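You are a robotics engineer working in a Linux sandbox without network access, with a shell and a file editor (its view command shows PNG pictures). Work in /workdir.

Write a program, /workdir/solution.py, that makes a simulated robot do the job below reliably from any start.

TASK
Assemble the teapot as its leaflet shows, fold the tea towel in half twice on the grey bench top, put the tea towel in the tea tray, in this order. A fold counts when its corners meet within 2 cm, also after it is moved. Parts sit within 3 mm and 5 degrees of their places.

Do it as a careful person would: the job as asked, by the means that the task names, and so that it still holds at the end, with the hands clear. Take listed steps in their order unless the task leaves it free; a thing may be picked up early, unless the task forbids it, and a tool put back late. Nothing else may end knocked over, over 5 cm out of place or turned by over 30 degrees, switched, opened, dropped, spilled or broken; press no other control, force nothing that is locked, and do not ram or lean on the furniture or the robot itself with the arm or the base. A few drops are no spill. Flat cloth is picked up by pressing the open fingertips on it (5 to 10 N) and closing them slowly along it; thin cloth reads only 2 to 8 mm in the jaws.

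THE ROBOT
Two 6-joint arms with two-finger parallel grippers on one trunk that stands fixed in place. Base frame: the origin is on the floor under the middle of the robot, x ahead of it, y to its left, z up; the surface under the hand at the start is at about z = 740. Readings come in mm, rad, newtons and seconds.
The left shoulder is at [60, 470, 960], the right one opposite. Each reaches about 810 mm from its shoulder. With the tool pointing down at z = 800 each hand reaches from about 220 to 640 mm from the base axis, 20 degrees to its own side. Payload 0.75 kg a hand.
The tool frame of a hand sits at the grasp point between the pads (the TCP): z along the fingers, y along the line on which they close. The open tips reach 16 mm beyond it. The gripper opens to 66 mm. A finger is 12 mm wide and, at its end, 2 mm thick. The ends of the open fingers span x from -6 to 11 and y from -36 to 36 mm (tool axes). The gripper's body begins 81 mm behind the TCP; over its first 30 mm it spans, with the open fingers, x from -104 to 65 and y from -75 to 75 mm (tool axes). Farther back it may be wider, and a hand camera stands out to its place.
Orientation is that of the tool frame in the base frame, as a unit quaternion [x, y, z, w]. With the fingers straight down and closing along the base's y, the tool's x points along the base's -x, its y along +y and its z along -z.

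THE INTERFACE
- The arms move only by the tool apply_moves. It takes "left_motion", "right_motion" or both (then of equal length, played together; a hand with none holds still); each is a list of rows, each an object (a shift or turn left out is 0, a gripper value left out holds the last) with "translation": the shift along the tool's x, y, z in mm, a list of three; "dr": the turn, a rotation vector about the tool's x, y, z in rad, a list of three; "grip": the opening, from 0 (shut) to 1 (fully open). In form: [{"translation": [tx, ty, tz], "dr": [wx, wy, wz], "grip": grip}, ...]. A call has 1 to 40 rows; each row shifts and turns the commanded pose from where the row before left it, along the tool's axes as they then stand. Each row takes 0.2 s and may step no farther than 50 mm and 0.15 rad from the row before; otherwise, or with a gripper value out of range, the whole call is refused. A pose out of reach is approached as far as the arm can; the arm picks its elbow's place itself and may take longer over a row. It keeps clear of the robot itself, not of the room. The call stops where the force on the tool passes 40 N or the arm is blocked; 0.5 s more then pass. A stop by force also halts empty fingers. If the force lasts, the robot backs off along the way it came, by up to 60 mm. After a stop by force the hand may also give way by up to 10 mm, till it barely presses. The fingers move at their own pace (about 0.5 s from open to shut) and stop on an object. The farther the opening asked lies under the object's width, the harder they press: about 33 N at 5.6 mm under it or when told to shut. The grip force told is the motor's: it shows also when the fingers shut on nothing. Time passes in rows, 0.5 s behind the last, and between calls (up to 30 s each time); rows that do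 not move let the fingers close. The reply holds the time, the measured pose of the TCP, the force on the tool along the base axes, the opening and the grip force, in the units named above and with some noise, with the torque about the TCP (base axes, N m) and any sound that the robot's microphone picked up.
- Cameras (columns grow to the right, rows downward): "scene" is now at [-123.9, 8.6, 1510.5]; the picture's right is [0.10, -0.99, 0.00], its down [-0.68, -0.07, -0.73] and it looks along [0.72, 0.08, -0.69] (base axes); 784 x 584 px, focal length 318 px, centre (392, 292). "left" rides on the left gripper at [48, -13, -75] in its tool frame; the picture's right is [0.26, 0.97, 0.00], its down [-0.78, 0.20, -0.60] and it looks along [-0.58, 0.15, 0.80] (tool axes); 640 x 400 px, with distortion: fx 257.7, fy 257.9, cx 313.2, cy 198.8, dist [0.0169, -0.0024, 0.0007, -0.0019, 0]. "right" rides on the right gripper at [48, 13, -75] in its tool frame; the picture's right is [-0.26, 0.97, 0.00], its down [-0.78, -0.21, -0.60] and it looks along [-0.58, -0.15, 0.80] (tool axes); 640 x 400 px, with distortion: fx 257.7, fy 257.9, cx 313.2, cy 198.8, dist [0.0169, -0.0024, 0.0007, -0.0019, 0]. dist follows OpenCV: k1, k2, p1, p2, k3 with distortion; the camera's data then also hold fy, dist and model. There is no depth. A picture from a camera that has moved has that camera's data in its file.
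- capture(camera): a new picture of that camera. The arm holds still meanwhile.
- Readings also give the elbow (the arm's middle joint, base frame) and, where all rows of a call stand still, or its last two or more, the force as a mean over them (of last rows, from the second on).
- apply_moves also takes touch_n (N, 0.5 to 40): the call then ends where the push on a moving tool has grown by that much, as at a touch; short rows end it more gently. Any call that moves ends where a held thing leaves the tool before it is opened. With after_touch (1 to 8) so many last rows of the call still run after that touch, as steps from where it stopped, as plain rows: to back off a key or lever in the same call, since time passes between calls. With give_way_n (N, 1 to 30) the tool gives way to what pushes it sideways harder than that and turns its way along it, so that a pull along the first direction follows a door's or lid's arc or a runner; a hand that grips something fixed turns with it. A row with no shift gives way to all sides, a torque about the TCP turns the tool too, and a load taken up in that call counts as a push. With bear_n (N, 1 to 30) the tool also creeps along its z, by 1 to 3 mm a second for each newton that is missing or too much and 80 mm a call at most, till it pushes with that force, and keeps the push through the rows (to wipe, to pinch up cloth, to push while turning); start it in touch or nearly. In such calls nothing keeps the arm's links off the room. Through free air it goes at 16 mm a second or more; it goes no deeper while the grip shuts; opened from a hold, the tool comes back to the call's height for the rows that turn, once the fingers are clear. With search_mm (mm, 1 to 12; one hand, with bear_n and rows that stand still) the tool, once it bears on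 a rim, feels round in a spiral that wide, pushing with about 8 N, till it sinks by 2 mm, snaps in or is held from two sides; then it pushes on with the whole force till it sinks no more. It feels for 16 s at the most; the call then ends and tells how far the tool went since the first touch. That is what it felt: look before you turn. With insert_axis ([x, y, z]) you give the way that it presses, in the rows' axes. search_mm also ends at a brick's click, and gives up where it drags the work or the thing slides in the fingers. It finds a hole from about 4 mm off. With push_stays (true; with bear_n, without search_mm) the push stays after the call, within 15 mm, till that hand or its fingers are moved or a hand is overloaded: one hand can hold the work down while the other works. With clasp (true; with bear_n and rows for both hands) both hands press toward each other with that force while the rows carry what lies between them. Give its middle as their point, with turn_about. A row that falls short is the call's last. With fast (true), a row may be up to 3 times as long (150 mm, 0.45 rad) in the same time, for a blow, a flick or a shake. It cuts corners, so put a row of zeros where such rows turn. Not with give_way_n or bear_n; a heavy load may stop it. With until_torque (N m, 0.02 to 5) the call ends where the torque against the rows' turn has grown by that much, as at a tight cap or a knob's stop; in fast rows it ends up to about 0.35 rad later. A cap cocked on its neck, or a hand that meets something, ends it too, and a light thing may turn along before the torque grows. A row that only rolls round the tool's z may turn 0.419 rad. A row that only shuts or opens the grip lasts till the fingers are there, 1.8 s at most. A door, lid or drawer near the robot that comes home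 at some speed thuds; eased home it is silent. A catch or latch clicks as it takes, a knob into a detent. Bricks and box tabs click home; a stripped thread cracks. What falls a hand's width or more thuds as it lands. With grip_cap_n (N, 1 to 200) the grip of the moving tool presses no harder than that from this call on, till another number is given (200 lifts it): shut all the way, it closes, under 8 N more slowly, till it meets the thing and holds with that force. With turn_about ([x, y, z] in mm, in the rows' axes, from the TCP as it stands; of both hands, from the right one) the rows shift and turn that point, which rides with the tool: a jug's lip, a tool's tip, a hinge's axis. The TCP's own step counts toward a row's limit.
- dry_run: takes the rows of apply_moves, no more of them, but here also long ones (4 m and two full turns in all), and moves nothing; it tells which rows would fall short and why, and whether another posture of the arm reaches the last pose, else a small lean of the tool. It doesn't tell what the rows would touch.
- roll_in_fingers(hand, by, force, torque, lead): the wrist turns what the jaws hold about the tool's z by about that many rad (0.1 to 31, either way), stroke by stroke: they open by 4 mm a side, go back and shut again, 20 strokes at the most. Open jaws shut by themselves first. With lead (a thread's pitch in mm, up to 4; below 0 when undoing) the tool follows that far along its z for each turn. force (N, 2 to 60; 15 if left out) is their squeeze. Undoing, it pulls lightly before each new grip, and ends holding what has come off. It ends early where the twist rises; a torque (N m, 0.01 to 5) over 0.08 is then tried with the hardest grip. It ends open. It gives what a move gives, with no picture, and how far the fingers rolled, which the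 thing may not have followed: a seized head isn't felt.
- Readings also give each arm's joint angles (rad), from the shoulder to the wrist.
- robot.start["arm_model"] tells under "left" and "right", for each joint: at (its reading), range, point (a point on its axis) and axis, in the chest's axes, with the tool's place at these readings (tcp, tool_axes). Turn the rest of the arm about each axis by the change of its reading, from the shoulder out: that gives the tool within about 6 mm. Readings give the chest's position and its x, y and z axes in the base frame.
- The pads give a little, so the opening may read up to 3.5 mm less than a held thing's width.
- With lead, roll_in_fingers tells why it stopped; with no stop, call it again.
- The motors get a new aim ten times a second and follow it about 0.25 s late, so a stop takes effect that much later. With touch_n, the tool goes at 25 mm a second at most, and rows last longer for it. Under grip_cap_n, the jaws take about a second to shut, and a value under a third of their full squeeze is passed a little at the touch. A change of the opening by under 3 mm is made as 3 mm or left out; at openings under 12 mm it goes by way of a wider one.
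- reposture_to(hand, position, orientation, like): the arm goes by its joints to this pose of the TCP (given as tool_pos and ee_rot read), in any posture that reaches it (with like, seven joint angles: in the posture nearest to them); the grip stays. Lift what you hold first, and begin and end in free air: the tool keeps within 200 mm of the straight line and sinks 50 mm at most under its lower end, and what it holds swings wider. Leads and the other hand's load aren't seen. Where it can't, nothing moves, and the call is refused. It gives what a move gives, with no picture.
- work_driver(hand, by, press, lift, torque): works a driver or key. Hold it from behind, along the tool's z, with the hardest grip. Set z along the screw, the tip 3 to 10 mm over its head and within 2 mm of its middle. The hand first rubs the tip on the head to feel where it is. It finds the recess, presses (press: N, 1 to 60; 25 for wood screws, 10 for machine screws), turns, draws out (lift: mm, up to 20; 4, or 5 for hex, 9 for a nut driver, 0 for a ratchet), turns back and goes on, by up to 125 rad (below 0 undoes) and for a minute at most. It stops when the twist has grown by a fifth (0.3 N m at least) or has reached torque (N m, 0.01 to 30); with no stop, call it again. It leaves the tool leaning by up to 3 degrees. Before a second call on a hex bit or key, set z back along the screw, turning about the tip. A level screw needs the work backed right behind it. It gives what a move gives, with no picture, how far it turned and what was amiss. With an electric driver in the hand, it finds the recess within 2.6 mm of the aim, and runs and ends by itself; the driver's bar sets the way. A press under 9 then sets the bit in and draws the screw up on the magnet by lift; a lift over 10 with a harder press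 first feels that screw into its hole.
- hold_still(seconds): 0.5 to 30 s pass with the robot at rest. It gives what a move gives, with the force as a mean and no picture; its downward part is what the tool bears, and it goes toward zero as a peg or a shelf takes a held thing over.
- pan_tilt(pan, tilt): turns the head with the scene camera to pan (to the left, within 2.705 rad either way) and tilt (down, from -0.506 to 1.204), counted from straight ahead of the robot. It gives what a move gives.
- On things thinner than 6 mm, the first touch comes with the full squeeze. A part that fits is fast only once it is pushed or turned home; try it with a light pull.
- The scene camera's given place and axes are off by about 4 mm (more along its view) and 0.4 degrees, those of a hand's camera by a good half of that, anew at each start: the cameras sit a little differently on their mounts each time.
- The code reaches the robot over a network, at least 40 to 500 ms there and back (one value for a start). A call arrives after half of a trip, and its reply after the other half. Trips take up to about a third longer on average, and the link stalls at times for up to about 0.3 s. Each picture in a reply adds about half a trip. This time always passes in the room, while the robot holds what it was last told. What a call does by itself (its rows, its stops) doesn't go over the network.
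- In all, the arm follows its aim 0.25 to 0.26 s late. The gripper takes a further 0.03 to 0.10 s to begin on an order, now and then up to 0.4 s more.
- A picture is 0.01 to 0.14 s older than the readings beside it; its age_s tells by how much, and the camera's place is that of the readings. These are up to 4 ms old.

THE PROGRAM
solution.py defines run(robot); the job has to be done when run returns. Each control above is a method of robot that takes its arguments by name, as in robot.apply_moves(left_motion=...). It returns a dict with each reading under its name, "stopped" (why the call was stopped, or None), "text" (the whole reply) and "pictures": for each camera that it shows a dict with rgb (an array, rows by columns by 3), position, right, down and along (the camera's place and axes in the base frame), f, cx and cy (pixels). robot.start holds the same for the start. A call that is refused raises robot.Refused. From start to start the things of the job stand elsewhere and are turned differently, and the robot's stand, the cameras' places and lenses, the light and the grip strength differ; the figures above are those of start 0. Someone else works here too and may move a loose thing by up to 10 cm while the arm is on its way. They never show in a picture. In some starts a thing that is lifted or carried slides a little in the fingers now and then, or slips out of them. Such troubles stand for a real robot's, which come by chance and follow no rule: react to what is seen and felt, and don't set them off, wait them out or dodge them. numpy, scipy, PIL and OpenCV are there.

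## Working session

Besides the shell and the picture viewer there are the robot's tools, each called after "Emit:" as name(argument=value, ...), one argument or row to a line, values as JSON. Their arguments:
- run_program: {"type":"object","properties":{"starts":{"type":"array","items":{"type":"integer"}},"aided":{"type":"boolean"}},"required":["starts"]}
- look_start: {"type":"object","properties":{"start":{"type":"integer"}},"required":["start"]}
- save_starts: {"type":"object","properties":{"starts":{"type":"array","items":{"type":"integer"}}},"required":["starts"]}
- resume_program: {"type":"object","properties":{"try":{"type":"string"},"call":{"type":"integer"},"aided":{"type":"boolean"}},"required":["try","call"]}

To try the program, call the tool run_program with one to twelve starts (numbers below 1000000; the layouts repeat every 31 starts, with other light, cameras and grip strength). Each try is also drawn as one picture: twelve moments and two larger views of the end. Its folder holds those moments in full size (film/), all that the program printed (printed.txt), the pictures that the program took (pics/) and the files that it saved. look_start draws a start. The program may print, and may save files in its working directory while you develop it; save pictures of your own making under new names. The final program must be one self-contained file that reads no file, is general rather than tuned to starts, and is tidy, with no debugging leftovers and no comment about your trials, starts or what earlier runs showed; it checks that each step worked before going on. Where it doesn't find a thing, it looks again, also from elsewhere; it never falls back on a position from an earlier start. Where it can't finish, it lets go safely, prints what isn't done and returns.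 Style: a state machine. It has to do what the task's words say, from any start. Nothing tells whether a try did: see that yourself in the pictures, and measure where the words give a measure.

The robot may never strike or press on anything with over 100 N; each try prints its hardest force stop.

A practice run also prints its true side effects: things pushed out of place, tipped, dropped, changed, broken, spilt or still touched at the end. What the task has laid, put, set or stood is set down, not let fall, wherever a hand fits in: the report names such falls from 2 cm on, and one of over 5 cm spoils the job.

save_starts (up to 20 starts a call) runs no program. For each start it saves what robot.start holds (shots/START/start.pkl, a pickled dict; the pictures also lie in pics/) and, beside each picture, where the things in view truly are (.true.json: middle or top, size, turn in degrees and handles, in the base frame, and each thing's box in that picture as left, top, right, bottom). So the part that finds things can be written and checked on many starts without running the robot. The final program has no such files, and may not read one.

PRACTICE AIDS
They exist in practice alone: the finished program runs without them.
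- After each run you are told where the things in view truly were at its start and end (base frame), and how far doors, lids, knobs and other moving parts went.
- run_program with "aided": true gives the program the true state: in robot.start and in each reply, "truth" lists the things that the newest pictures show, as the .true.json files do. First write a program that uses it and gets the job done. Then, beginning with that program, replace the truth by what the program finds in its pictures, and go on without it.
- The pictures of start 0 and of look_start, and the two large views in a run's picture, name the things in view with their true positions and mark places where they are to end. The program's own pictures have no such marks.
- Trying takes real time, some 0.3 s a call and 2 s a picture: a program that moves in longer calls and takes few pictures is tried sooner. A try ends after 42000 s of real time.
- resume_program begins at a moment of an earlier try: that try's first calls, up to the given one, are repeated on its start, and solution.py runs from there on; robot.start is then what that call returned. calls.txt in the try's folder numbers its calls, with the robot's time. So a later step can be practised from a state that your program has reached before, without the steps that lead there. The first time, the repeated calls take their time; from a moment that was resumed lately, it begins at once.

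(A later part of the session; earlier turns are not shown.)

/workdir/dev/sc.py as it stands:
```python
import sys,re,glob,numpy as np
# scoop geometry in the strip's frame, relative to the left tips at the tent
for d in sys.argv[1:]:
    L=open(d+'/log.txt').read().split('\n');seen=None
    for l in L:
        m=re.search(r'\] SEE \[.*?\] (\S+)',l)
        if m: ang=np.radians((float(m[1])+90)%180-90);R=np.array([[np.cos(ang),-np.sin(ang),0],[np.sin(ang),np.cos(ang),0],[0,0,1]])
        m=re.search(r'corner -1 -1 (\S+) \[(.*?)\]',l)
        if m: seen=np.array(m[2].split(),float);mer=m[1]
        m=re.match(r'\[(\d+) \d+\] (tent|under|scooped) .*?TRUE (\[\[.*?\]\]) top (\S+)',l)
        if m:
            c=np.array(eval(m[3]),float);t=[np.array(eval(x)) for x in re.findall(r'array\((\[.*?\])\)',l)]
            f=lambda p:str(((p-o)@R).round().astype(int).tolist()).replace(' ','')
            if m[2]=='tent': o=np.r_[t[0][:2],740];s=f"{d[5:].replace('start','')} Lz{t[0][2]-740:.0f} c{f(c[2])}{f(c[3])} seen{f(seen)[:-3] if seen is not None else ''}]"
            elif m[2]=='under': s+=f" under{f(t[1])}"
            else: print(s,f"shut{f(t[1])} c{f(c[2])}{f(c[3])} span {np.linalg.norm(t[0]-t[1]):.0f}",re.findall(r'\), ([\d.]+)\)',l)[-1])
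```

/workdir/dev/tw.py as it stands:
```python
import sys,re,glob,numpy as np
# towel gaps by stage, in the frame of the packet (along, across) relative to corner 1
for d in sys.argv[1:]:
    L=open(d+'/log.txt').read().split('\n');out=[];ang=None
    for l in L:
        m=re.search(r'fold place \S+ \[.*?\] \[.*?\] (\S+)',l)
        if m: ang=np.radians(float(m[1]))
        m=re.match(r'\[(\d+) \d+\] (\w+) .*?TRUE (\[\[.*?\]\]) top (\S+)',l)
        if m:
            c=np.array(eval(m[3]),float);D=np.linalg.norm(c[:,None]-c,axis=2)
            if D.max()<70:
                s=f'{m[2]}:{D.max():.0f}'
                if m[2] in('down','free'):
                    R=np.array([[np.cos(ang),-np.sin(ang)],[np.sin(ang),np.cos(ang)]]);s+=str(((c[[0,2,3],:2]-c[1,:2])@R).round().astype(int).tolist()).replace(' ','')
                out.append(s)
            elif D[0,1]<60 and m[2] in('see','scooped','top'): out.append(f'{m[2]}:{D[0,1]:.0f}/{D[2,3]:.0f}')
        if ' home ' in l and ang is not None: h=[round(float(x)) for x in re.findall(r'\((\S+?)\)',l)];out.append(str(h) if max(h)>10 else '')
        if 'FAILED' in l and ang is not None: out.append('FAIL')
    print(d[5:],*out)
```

Emit:
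run_program(
  starts=[93,94,95,96,97,98,99,100,101,102,103,104],
  aided=true,
)

```text
start 93: the program ran to its end; ended at 893 s after 413 calls; force stops 0; side effects: none; picture: runs/059_start93/film.png
truly, at the start (base frame, mm): teapot warmer base middle [519.0, 439.0, 746.0], turned -9.0 degrees; candle dish middle [668.0, -109.0, 746.0], turned -111.0 degrees; tealight middle [694.0, -316.0, 748.0], turned 129.0 degrees; warmer ring middle [609.0, 590.0, 762.0], turned -161.0 degrees; enamel teapot middle [327.0, 484.0, 786.0], turned -103.0 degrees; tea strainer middle [490.0, 689.0, 773.0], turned -99.0 degrees; teapot lid middle [632.0, 94.0, 756.0], turned 110.0 degrees; tea towel middle [435.0, 151.0, 741.0], its own corners [[286.0, -54.0, 742.0], [568.0, -56.0, 741.0], [577.0, 347.0, 741.0], [295.0, 349.0, 744.0]], 100% lying open; grey bench top top [600.0, 150.0, 740.0], turned -90.0 degrees; tray top [435.0, -213.0, 746.0], turned -91.0 degrees
truly, at the end (base frame, mm): teapot warmer base middle [519.0, 439.0, 746.0], turned -9.0 degrees; warmer ring middle [519.0, 440.0, 768.0], turned -174.0 degrees; enamel teapot middle [519.0, 439.0, 831.0], turned 180.0 degrees; tea strainer middle [519.0, 440.0, 855.0], turned -130.0 degrees; teapot lid middle [519.0, 440.0, 897.0], turned 140.0 degrees; tea towel middle [438.0, -215.0, 750.0], its own corners [[348.0, -147.0, 748.0], [351.0, -144.0, 747.0], [346.0, -150.0, 754.0], [336.0, -147.0, 747.0]], 27% lying open; grey bench top top [600.0, 150.0, 740.0], turned -90.0 degrees; tray top [435.0, -213.0, 746.0], turned -91.0 degrees
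All done.

start 94: the program ran to its end; ended at 976 s after 467 calls; force stops 0; side effects: none; picture: runs/059_start94/film.png
truly, at the start (base frame, mm): teapot warmer base middle [440.0, 484.0, 746.0], turned 91.0 degrees; candle dish middle [704.0, -196.0, 746.0], turned 91.0 degrees; tealight middle [575.0, -112.0, 748.0], turned -114.0 degrees; warmer ring middle [598.0, 688.0, 762.0], turned -119.0 degrees; enamel teapot middle [276.0, 475.0, 786.0], turned -88.0 degrees; tea strainer middle [570.0, 430.0, 773.0], turned 113.0 degrees; teapot lid middle [651.0, -344.0, 756.0], turned 175.0 degrees; tea towel middle [385.0, 151.0, 741.0], its own corners [[236.0, -54.0, 742.0], [518.0, -56.0, 741.0], [527.0, 347.0, 741.0], [245.0, 349.0, 744.0]], 100% lying open; grey bench top top [550.0, 150.0, 740.0], turned -90.0 degrees; tray top [362.0, -237.0, 746.0], turned -95.0 degrees; teapot leaflet middle [736.0, 253.0, 873.0], turned -89.0 degrees
truly, at the end (base frame, mm): teapot warmer base middle [440.0, 484.0, 746.0], turned 91.0 degrees; warmer ring middle [440.0, 486.0, 768.0], turned -155.0 degrees; enamel teapot middle [441.0, 485.0, 831.0], turned 174.0 degrees; tea strainer middle [441.0, 485.0, 855.0], turned 0.0 degrees; teapot lid middle [440.0, 484.0, 897.0], turned -67.0 degrees; tea towel middle [366.0, -239.0, 750.0], its own corners [[284.0, -152.0, 748.0], [290.0, -152.0, 747.0], [299.0, -155.0, 752.0], [282.0, -150.0, 750.0]], 28% lying open; grey bench top top [550.0, 150.0, 740.0], turned -90.0 degrees; tray top [362.0, -237.0, 746.0], turned -95.0 degrees
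All done.

start 95: the program ran to its end; ended at 915 s after 434 calls; force stops 0; side effects: none; picture: runs/059_start95/film.png
truly, at the start (base frame, mm): teapot warmer base middle [484.0, 341.0, 746.0], turned -87.0 degrees; candle dish middle [630.0, 104.0, 746.0], turned -5.0 degrees; tealight middle [766.0, -421.0, 748.0], turned 40.0 degrees; warmer ring middle [597.0, 519.0, 762.0], turned -150.0 degrees; enamel teapot middle [317.0, 376.0, 786.0], turned -82.0 degrees; tea strainer middle [444.0, 470.0, 773.0], turned -109.0 degrees; teapot lid middle [704.0, -249.0, 756.0], turned 31.0 degrees; tea towel middle [386.0, 44.0, 741.0], its own corners [[237.0, -160.0, 741.0], [518.0, -163.0, 741.0], [528.0, 239.0, 741.0], [247.0, 242.0, 744.0]], 100% lying open; grey bench top top [600.0, 50.0, 740.0], turned -90.0 degrees; tray top [397.0, -298.0, 746.0], turned -93.0 degrees
truly, at the end (base frame, mm): teapot warmer base middle [484.0, 341.0, 746.0], turned -87.0 degrees; warmer ring middle [485.0, 342.0, 768.0], turned -170.0 degrees; enamel teapot middle [484.0, 342.0, 831.0], turned -178.0 degrees; tea strainer middle [484.0, 342.0, 855.0], turned -80.0 degrees; teapot lid middle [485.0, 341.0, 897.0], turned 117.0 degrees; tea towel middle [386.0, -313.0, 750.0], its own corners [[295.0, -245.0, 748.0], [300.0, -245.0, 747.0], [290.0, -244.0, 752.0], [284.0, -243.0, 749.0]], 28% lying open; grey bench top top [600.0, 50.0, 740.0], turned -90.0 degrees; tray top [397.0, -298.0, 746.0], turned -93.0 degrees
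All done.

start 96: the program ran to its end; ended at 1172 s after 484 calls; force stops 0; side effects: none; picture: runs/059_start96/film.png
truly, at the start (base frame, mm): teapot warmer base middle [469.0, 262.0, 746.0], turned -93.0 degrees; candle dish middle [584.0, -47.0, 746.0], turned 97.0 degrees; tealight middle [566.0, -428.0, 748.0], turned -140.0 degrees; warmer ring middle [552.0, 451.0, 762.0], turned 77.0 degrees; enamel teapot middle [294.0, 294.0, 786.0], turned -110.0 degrees; tea strainer middle [593.0, 237.0, 773.0], turned 23.0 degrees; teapot lid middle [448.0, -572.0, 756.0], turned 2.0 degrees; tea towel middle [402.0, -69.0, 741.0], its own corners [[241.0, -263.0, 741.0], [521.0, -284.0, 741.0], [556.0, 117.0, 741.0], [276.0, 137.0, 743.0]], 100% lying open; grey bench top top [550.0, -50.0, 740.0], turned -90.0 degrees; tray top [339.0, -379.0, 746.0], turned -92.0 degrees; tea tray middle [339.0, -379.0, 749.0], turned -92.0 degrees
truly, at the end (base frame, mm): teapot warmer base middle [469.0, 262.0, 746.0], turned -93.0 degrees; warmer ring middle [470.0, 261.0, 768.0], turned 52.0 degrees; enamel teapot middle [469.0, 262.0, 831.0], turned -179.0 degrees; tea strainer middle [470.0, 262.0, 855.0], turned 20.0 degrees; teapot lid middle [470.0, 262.0, 897.0], turned 108.0 degrees; tea towel middle [352.0, -370.0, 750.0], its own corners [[263.0, -298.0, 748.0], [268.0, -297.0, 747.0], [258.0, -304.0, 752.0], [249.0, -301.0, 747.0]], 28% lying open; grey bench top top [550.0, -50.0, 740.0], turned -90.0 degrees; tray top [339.0, -379.0, 746.0], turned -92.0 degrees; notched panel middle [460.0, 975.0, 865.0], turned -90.0 degrees; tea tray middle [339.0, -379.0, 749.0], turned -92.0 degrees; bulb holder middle [260.0,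 990.0, 752.0], turned -90.0 degrees
All done.

start 97: the program ran to its end; ended at 1110 s after 468 calls; force stops 0; side effects: none; picture: runs/059_start97/film.png
truly, at the start (base frame, mm): teapot warmer base middle [432.0, 190.0, 746.0], turned -89.0 degrees; candle dish middle [567.0, -164.0, 746.0], turned 29.0 degrees; tealight middle [715.0, -225.0, 748.0], turned 146.0 degrees; warmer ring middle [574.0, 328.0, 762.0], turned -117.0 degrees; enamel teapot middle [272.0, 297.0, 786.0], turned -99.0 degrees; tea strainer middle [425.0, 456.0, 773.0], turned 54.0 degrees; teapot lid middle [606.0, -516.0, 756.0], turned 13.0 degrees; tea towel middle [353.0, -102.0, 741.0], its own corners [[182.0, -288.0, 741.0], [462.0, -322.0, 741.0], [516.0, 77.0, 741.0], [237.0, 110.0, 744.0]], 100% lying open; grey bench top top [550.0, -100.0, 740.0], turned -90.0 degrees; tray top [334.0, -459.0, 746.0], turned -93.0 degrees; tea tray middle [334.0, -459.0, 749.0], turned -93.0 degrees
truly, at the end (base frame, mm): teapot warmer base middle [431.0, 190.0, 746.0], turned -89.0 degrees; warmer ring middle [431.0, 191.0, 768.0], turned -138.0 degrees; enamel teapot middle [430.0, 191.0, 831.0], turned 179.0 degrees; tea strainer middle [429.0, 191.0, 855.0], turned 19.0 degrees; teapot lid middle [429.0, 192.0, 897.0], turned 109.0 degrees; tea towel middle [350.0, -454.0, 750.0], its own corners [[251.0, -389.0, 748.0], [258.0, -387.0, 747.0], [257.0, -385.0, 751.0], [257.0, -383.0, 749.0]], 26% lying open; grey bench top top [550.0, -100.0, 740.0], turned -90.0 degrees; tray top [334.0, -459.0, 746.0], turned -93.0 degrees; tea tray middle [334.0, -459.0, 749.0], turned -93.0 degrees; notched panel middle [460.0, 925.0, 865.0], turned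 -90.0 degrees; bulb holder middle [260.0, 940.0, 752.0], turned -90.0 degrees; notched panel middle [460.0, 975.0, 865.0], turned -90.0 degrees
pick_part: the strainer is not where it was
All done.

start 98: the program ran to its end; ended at 1007 s after 525 calls; force stops 0; side effects: none; picture: runs/059_start98/film.png
truly, at the start (base frame, mm): teapot warmer base middle [507.0, 274.0, 746.0], turned -96.0 degrees; candle dish middle [695.0, -496.0, 746.0], turned 96.0 degrees; tealight middle [613.0, -166.0, 748.0], turned 168.0 degrees; warmer ring middle [595.0, 458.0, 762.0], turned -136.0 degrees; enamel teapot middle [345.0, 362.0, 786.0], turned -90.0 degrees; tea strainer middle [468.0, 505.0, 773.0], turned -9.0 degrees; teapot lid middle [573.0, -337.0, 756.0], turned -87.0 degrees; tea towel middle [407.0, -5.0, 741.0], its own corners [[271.0, -213.0, 753.0], [550.0, -204.0, 741.0], [538.0, 197.0, 741.0], [257.0, 185.0, 743.0]], 100% lying open; grey bench top top [600.0, 0.0, 740.0], turned -90.0 degrees; tray top [373.0, -316.0, 746.0], turned -91.0 degrees; tea tray middle [373.0, -316.0, 749.0], turned -91.0 degrees; teapot leaflet middle [761.0, 112.0, 873.0], turned -87.0 degrees
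truly, at the end (base frame, mm): teapot warmer base middle [507.0, 274.0, 746.0], turned -96.0 degrees; warmer ring middle [507.0, 274.0, 768.0], turned -157.0 degrees; enamel teapot middle [507.0, 274.0, 831.0], turned -174.0 degrees; tea strainer middle [507.0, 274.0, 855.0], turned -37.0 degrees; teapot lid middle [508.0, 274.0, 897.0], turned -8.0 degrees; tea towel middle [381.0, -320.0, 750.0], its own corners [[297.0, -245.0, 748.0], [300.0, -246.0, 747.0], [291.0, -241.0, 752.0], [289.0, -240.0, 750.0]], 28% lying open; grey bench top top [600.0, 0.0, 740.0], turned -90.0 degrees; tray top [373.0, -316.0, 746.0], turned -91.0 degrees
hand_over: stopped in row 9 (right hand): the held thing left the tool; the commanded pose is now the measured one
put_in_tray: the tea towel is not in the fingers
All done.

start 99: the program ran to its end; ended at 594 s after 282 calls; force stops 0; side effects: none; picture: runs/059_start99/film.png
truly, at the start (base frame, mm): teapot warmer base middle [426.0, 329.0, 746.0], turned -95.0 degrees; candle dish middle [567.0, 147.0, 746.0], turned -4.0 degrees; tealight middle [711.0, -345.0, 748.0], turned -1.0 degrees; warmer ring middle [479.0, 557.0, 762.0], turned 120.0 degrees; enamel teapot middle [267.0, 407.0, 786.0], turned -97.0 degrees; tea strainer middle [553.0, 311.0, 773.0], turned 21.0 degrees; teapot lid middle [692.0, -156.0, 756.0], turned 58.0 degrees; tea towel middle [364.0, 69.0, 741.0], its own corners [[209.0, -131.0, 741.0], [490.0, -142.0, 741.0], [512.0, 260.0, 741.0], [231.0, 271.0, 744.0]], 100% lying open; grey bench top top [550.0, 50.0, 740.0], turned -90.0 degrees; tray top [354.0, -297.0, 746.0], turned -93.0 degrees; teapot leaflet middle [756.0, 219.0, 873.0], turned -95.0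 degrees
truly, at the end (base frame, mm): teapot warmer base middle [426.0, 329.0, 746.0], turned -95.0 degrees; warmer ring middle [426.0, 330.0, 768.0], turned 86.0 degrees; enamel teapot middle [426.0, 330.0, 831.0], turned 179.0 degrees; tea strainer middle [426.0, 330.0, 855.0], turned 14.0 degrees; teapot lid middle [778.0, -169.0, 756.0], turned 56.0 degrees; tea towel middle [365.0, 67.0, 741.0], its own corners [[212.0, -134.0, 742.0], [493.0, -143.0, 741.0], [511.0, 259.0, 741.0], [231.0, 267.0, 744.0]], 100% lying open; grey bench top top [550.0, 50.0, 740.0], turned -90.0 degrees; tray top [354.0, -297.0, 746.0], turned -93.0 degrees
pick_part: the lid is not where it was
pick_part: no hand can take the lid to its place
pick_part: no hand can take the lid to its place
pick_part: no hand can take the lid to its place
pick_part: no hand can take the lid to its place
pick_part: no hand can take the lid to its place
Not done: assemble the teapot; fold the tea towel; fold it again; put it in the tea tray

start 100: the program ran to its end; ended at 994 s after 493 calls; force stops 0; side effects: none; picture: runs/059_start100/film.png
truly, at the start (base frame, mm): teapot warmer base middle [484.0, 335.0, 746.0], turned -95.0 degrees; candle dish middle [445.0, -450.0, 746.0], turned -110.0 degrees; tealight middle [609.0, -202.0, 748.0], turned -35.0 degrees; warmer ring middle [635.0, 481.0, 762.0], turned 51.0 degrees; enamel teapot middle [305.0, 406.0, 786.0], turned -93.0 degrees; tea strainer middle [662.0, 213.0, 773.0], turned -148.0 degrees; teapot lid middle [753.0, -336.0, 756.0], turned -45.0 degrees; tea towel middle [455.0, 48.0, 741.0], its own corners [[335.0, -174.0, 741.0], [614.0, -139.0, 741.0], [569.0, 261.0, 741.0], [291.0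, 226.0, 744.0]], 100% lying open; grey bench top top [600.0, 50.0, 740.0], turned -90.0 degrees; tray top [382.0, -279.0, 746.0], turned -81.0 degrees
truly, at the end (base frame, mm): teapot warmer base middle [484.0, 335.0, 746.0], turned -95.0 degrees; warmer ring middle [484.0, 335.0, 768.0], turned 37.0 degrees; enamel teapot middle [484.0, 335.0, 831.0], turned -179.0 degrees; tea strainer middle [484.0, 336.0, 855.0], turned -141.0 degrees; teapot lid middle [485.0, 337.0, 897.0], turned 32.0 degrees; tea towel middle [375.0, -274.0, 750.0], its own corners [[263.0, -226.0, 749.0], [269.0, -226.0, 747.0], [276.0, -222.0, 755.0], [274.0, -218.0, 751.0]], 27% lying open; grey bench top top [600.0, 50.0, 740.0], turned -90.0 degrees; tray top [382.0, -279.0, 746.0], turned -81.0 degrees
All done.

start 101: the program ran to its end; ended at 1009 s after 531 calls; force stops 0; side effects: none; picture: runs/059_start101/film.png
truly, at the start (base frame, mm): teapot warmer base middle [431.0, 325.0, 746.0], turned -92.0 degrees; candle dish middle [668.0, -172.0, 746.0], turned 175.0 degrees; tealight middle [679.0, -254.0, 748.0], turned 100.0 degrees; warmer ring middle [532.0, 453.0, 762.0], turned 90.0 degrees; enamel teapot middle [277.0, 340.0, 786.0], turned -82.0 degrees; tea strainer middle [586.0, 260.0, 773.0], turned 126.0 degrees; teapot lid middle [600.0, -397.0, 756.0], turned -158.0 degrees; tea towel middle [342.0, -10.0, 741.0], its own corners [[184.0, -207.0, 741.0], [465.0, -223.0, 741.0], [493.0, 179.0, 741.0], [212.0, 194.0, 744.0]], 100% lying open; grey bench top top [550.0, 0.0, 740.0], turned -90.0 degrees; tray top [371.0, -353.0, 746.0], turned -88.0 degrees; tea tray middle [371.0, -353.0, 749.0], turned -88.0 degrees
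truly, at the end (base frame, mm): teapot warmer base middle [431.0, 325.0, 746.0], turned -92.0 degrees; warmer ring middle [430.0, 325.0, 768.0], turned 72.0 degrees; enamel teapot middle [430.0, 326.0, 831.0], turned -180.0 degrees; tea strainer middle [430.0, 326.0, 855.0], turned 112.0 degrees; teapot lid middle [430.0, 327.0, 897.0], turned -61.0 degrees; tea towel middle [365.0, -102.0, 744.0], its own corners [[391.0, 12.0, 743.0], [393.0, 6.0, 741.0], [393.0, 11.0, 746.0], [394.0, 15.0, 744.0]], 28% lying open; grey bench top top [550.0, 0.0, 740.0], turned -90.0 degrees; tray top [371.0, -353.0, 746.0], turned -88.0 degrees
put_in_tray: stopped in row 5 (right hand): the held thing left the tool; the commanded pose is now the measured one
put_in_tray: the tea towel is not in the fingers
put_in_tray: the tea towel is not in the fingers
put_in_tray: the tea towel is not in the fingers
put_in_tray: the tea towel is not in the fingers
put_in_tray: stopped in row 5 (right hand): the held thing left the tool; the commanded pose is now the measured one
Not done: put it in the tea tray

start 102: the program ran to its end; ended at 791 s after 372 calls; force stops 5, the hardest at 54 N; side effects: tt pot is still touched; picture: runs/059_start102/film.png
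truly, at the start (base frame, mm): teapot warmer base middle [526.0, 275.0, 746.0], turned -172.0 degrees; candle dish middle [643.0, -465.0, 746.0], turned -85.0 degrees; tealight middle [607.0, -210.0, 748.0], turned 31.0 degrees; warmer ring middle [685.0, 412.0, 762.0], turned 33.0 degrees; enamel teapot middle [358.0, 295.0, 786.0], turned -101.0 degrees; tea strainer middle [504.0, 442.0, 773.0], turned -16.0 degrees; teapot lid middle [631.0, -320.0, 756.0], turned 115.0 degrees; tea towel middle [413.0, -59.0, 741.0], its own corners [[260.0, -260.0, 741.0], [541.0, -269.0, 741.0], [559.0, 133.0, 741.0], [278.0, 142.0, 744.0]], 100% lying open; grey bench top top [600.0, -50.0, 740.0], turned -90.0 degrees; tray top [384.0, -427.0, 746.0], turned -96.0 degrees; tea tray middle [384.0, -427.0, 749.0], turned -96.0 degrees
truly, at the end (base frame, mm): teapot warmer base middle [526.0, 275.0, 746.0], turned -172.0 degrees; tealight middle [527.0, 276.0, 758.0], turned 101.0 degrees; warmer ring middle [526.0, 276.0, 768.0], turned -45.0 degrees; enamel teapot middle [383.0, 205.0, 786.0], turned -180.0 degrees; tea strainer middle [382.0, 206.0, 811.0], turned -33.0 degrees; teapot lid middle [631.0, -320.0, 756.0], turned 115.0 degrees; tea towel middle [416.0, -61.0, 741.0], its own corners [[261.0, -260.0, 741.0], [542.0, -271.0, 741.0], [564.0, 129.0, 741.0], [284.0, 141.0, 744.0]], 100% lying open; grey bench top top [600.0, -50.0, 740.0], turned -90.0 degrees; tray top [384.0, -427.0, 746.0], turned -96.0 degrees; teapot leaflet middle [770.0, 92.0, 873.0], turned -90.0 degrees; tea tray middle [384.0, -427.0, 749.0], turned -96.0 degrees
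pick_part: the candle dish is not where it was
seat_part: stopped in row 9 (left hand): the held thing left the tool; the commanded pose is now the measured one
seat_part: stopped in row 8 (left hand): the held thing left the tool; the commanded pose is now the measured one
seat_part: the teapot is not where it was
look_for_parts: stopped in row 6 (left hand): the force on the tool passed its limit at 48 N (the readings are from after the stop); the commanded pose is now the measured one
look_for_parts: stopped in row 8 (left hand): the force on the tool passed its limit at 51 N (the readings are from after the stop); the commanded pose is now the measured one
look_for_parts: stopped in row 8 (left hand): the force on the tool passed its limit at 54 N (the readings are from after the stop); the commanded pose is now the measured one
look_for_parts: stopped in row 7 (left hand): the force on the tool passed its limit at 42 N (the readings are from after the stop); the commanded pose is now the measured one
give_up: stopped in row 7 (left hand): the force on the tool passed its limit at 44 N (the readings are from after the stop); the commanded pose is now the measured one
Not done: assemble the teapot; fold the tea towel; fold it again; put it in the tea tray

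start 103: the program ran to its end; ended at 552 s after 305 calls; force stops 0; side effects: none; picture: runs/059_start103/film.png
truly, at the start (base frame, mm): teapot warmer base middle [452.0, 294.0, 746.0], turned -59.0 degrees; candle dish middle [612.0, -87.0, 746.0], turned -159.0 degrees; tealight middle [538.0, -407.0, 748.0], turned 102.0 degrees; warmer ring middle [435.0, 462.0, 762.0], turned 16.0 degrees; enamel teapot middle [288.0, 416.0, 786.0], turned -89.0 degrees; tea strainer middle [619.0, 282.0, 773.0], turned -158.0 degrees; teapot lid middle [548.0, -303.0, 756.0], turned 25.0 degrees; tea towel middle [367.0, 10.0, 741.0], its own corners [[225.0, -199.0, 741.0], [506.0, -192.0, 741.0], [503.0, 210.0, 741.0], [221.0, 203.0, 744.0]], 100% lying open; grey bench top top [550.0, 0.0, 740.0], turned -90.0 degrees; tray top [322.0, -326.0, 746.0], turned -90.0 degrees; tea tray middle [322.0, -326.0, 749.0], turned -90.0 degrees
truly, at the end (base frame, mm): teapot warmer base middle [452.0, 294.0, 746.0], turned -59.0 degrees; warmer ring middle [454.0, 294.0, 768.0], turned -12.0 degrees; enamel teapot middle [453.0, 294.0, 831.0], turned 178.0 degrees; tea strainer middle [389.0, 159.0, 768.0], turned 142.0 degrees; teapot lid middle [548.0, -303.0, 756.0], turned 25.0 degrees; tea towel middle [371.0, 13.0, 741.0], its own corners [[232.0, -196.0, 741.0], [512.0, -186.0, 741.0], [502.0, 215.0, 741.0], [221.0, 202.0, 744.0]], 100% lying open; grey bench top top [550.0, 0.0, 740.0], turned -90.0 degrees; tray top [322.0, -326.0, 746.0], turned -90.0 degrees
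seat_part: stopped in row 11 (left hand): the held thing left the tool; the commanded pose is now the measured one
look_for_parts: the strainer is not to be seen
look_for_parts: the strainer is not to be seen
look_for_parts: the strainer is not to be seen
look_for_parts: the strainer is not to be seen
look_for_parts: the strainer is not to be seen
Not done: assemble the teapot; fold the tea towel; fold it again; put it in the tea tray

start 104: the program ran to its end; ended at 1120 s after 496 calls; force stops 0; side effects: none; picture: runs/059_start104/film.png
truly, at the start (base frame, mm): teapot warmer base middle [525.0, 490.0, 746.0], turned -65.0 degrees; candle dish middle [544.0, -56.0, 746.0], turned -173.0 degrees; tealight middle [623.0, 127.0, 748.0], turned 75.0 degrees; warmer ring middle [615.0, 712.0, 762.0], turned 11.0 degrees; enamel teapot middle [253.0, 528.0, 786.0], turned 76.0 degrees; tea strainer middle [481.0, 635.0, 773.0], turned 27.0 degrees; teapot lid middle [471.0, -335.0, 756.0], turned -98.0 degrees; tea towel middle [385.0, 201.0, 741.0], its own corners [[236.0, -4.0, 742.0], [518.0, -6.0, 741.0], [527.0, 397.0, 741.0], [245.0, 399.0, 744.0]], 100% lying open; grey bench top top [550.0, 200.0, 740.0], turned -90.0 degrees; tray top [335.0, -148.0, 746.0], turned -92.0 degrees
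truly, at the end (base frame, mm): teapot warmer base middle [525.0, 490.0, 746.0], turned -65.0 degrees; warmer ring middle [525.0, 491.0, 768.0], turned -38.0 degrees; enamel teapot middle [525.0, 491.0, 831.0], turned -2.0 degrees; tea strainer middle [526.0, 491.0, 855.0], turned 8.0 degrees; teapot lid middle [526.0, 491.0, 897.0], turned 16.0 degrees; tea towel middle [358.0, -150.0, 750.0], its own corners [[275.0, -73.0, 748.0], [280.0, -74.0, 747.0], [275.0, -68.0, 754.0], [270.0, -67.0, 751.0]], 28% lying open; grey bench top top [550.0, 200.0, 740.0], turned -90.0 degrees; tray top [335.0, -148.0, 746.0], turned -92.0 degrees
survey: a hand's camera saw too few parts to calibrate its arm
pick_part: the lid is not where it was
seat_part: stopped in row 7 (left hand): the held thing left the tool; the commanded pose is now the measured one
All done.
```

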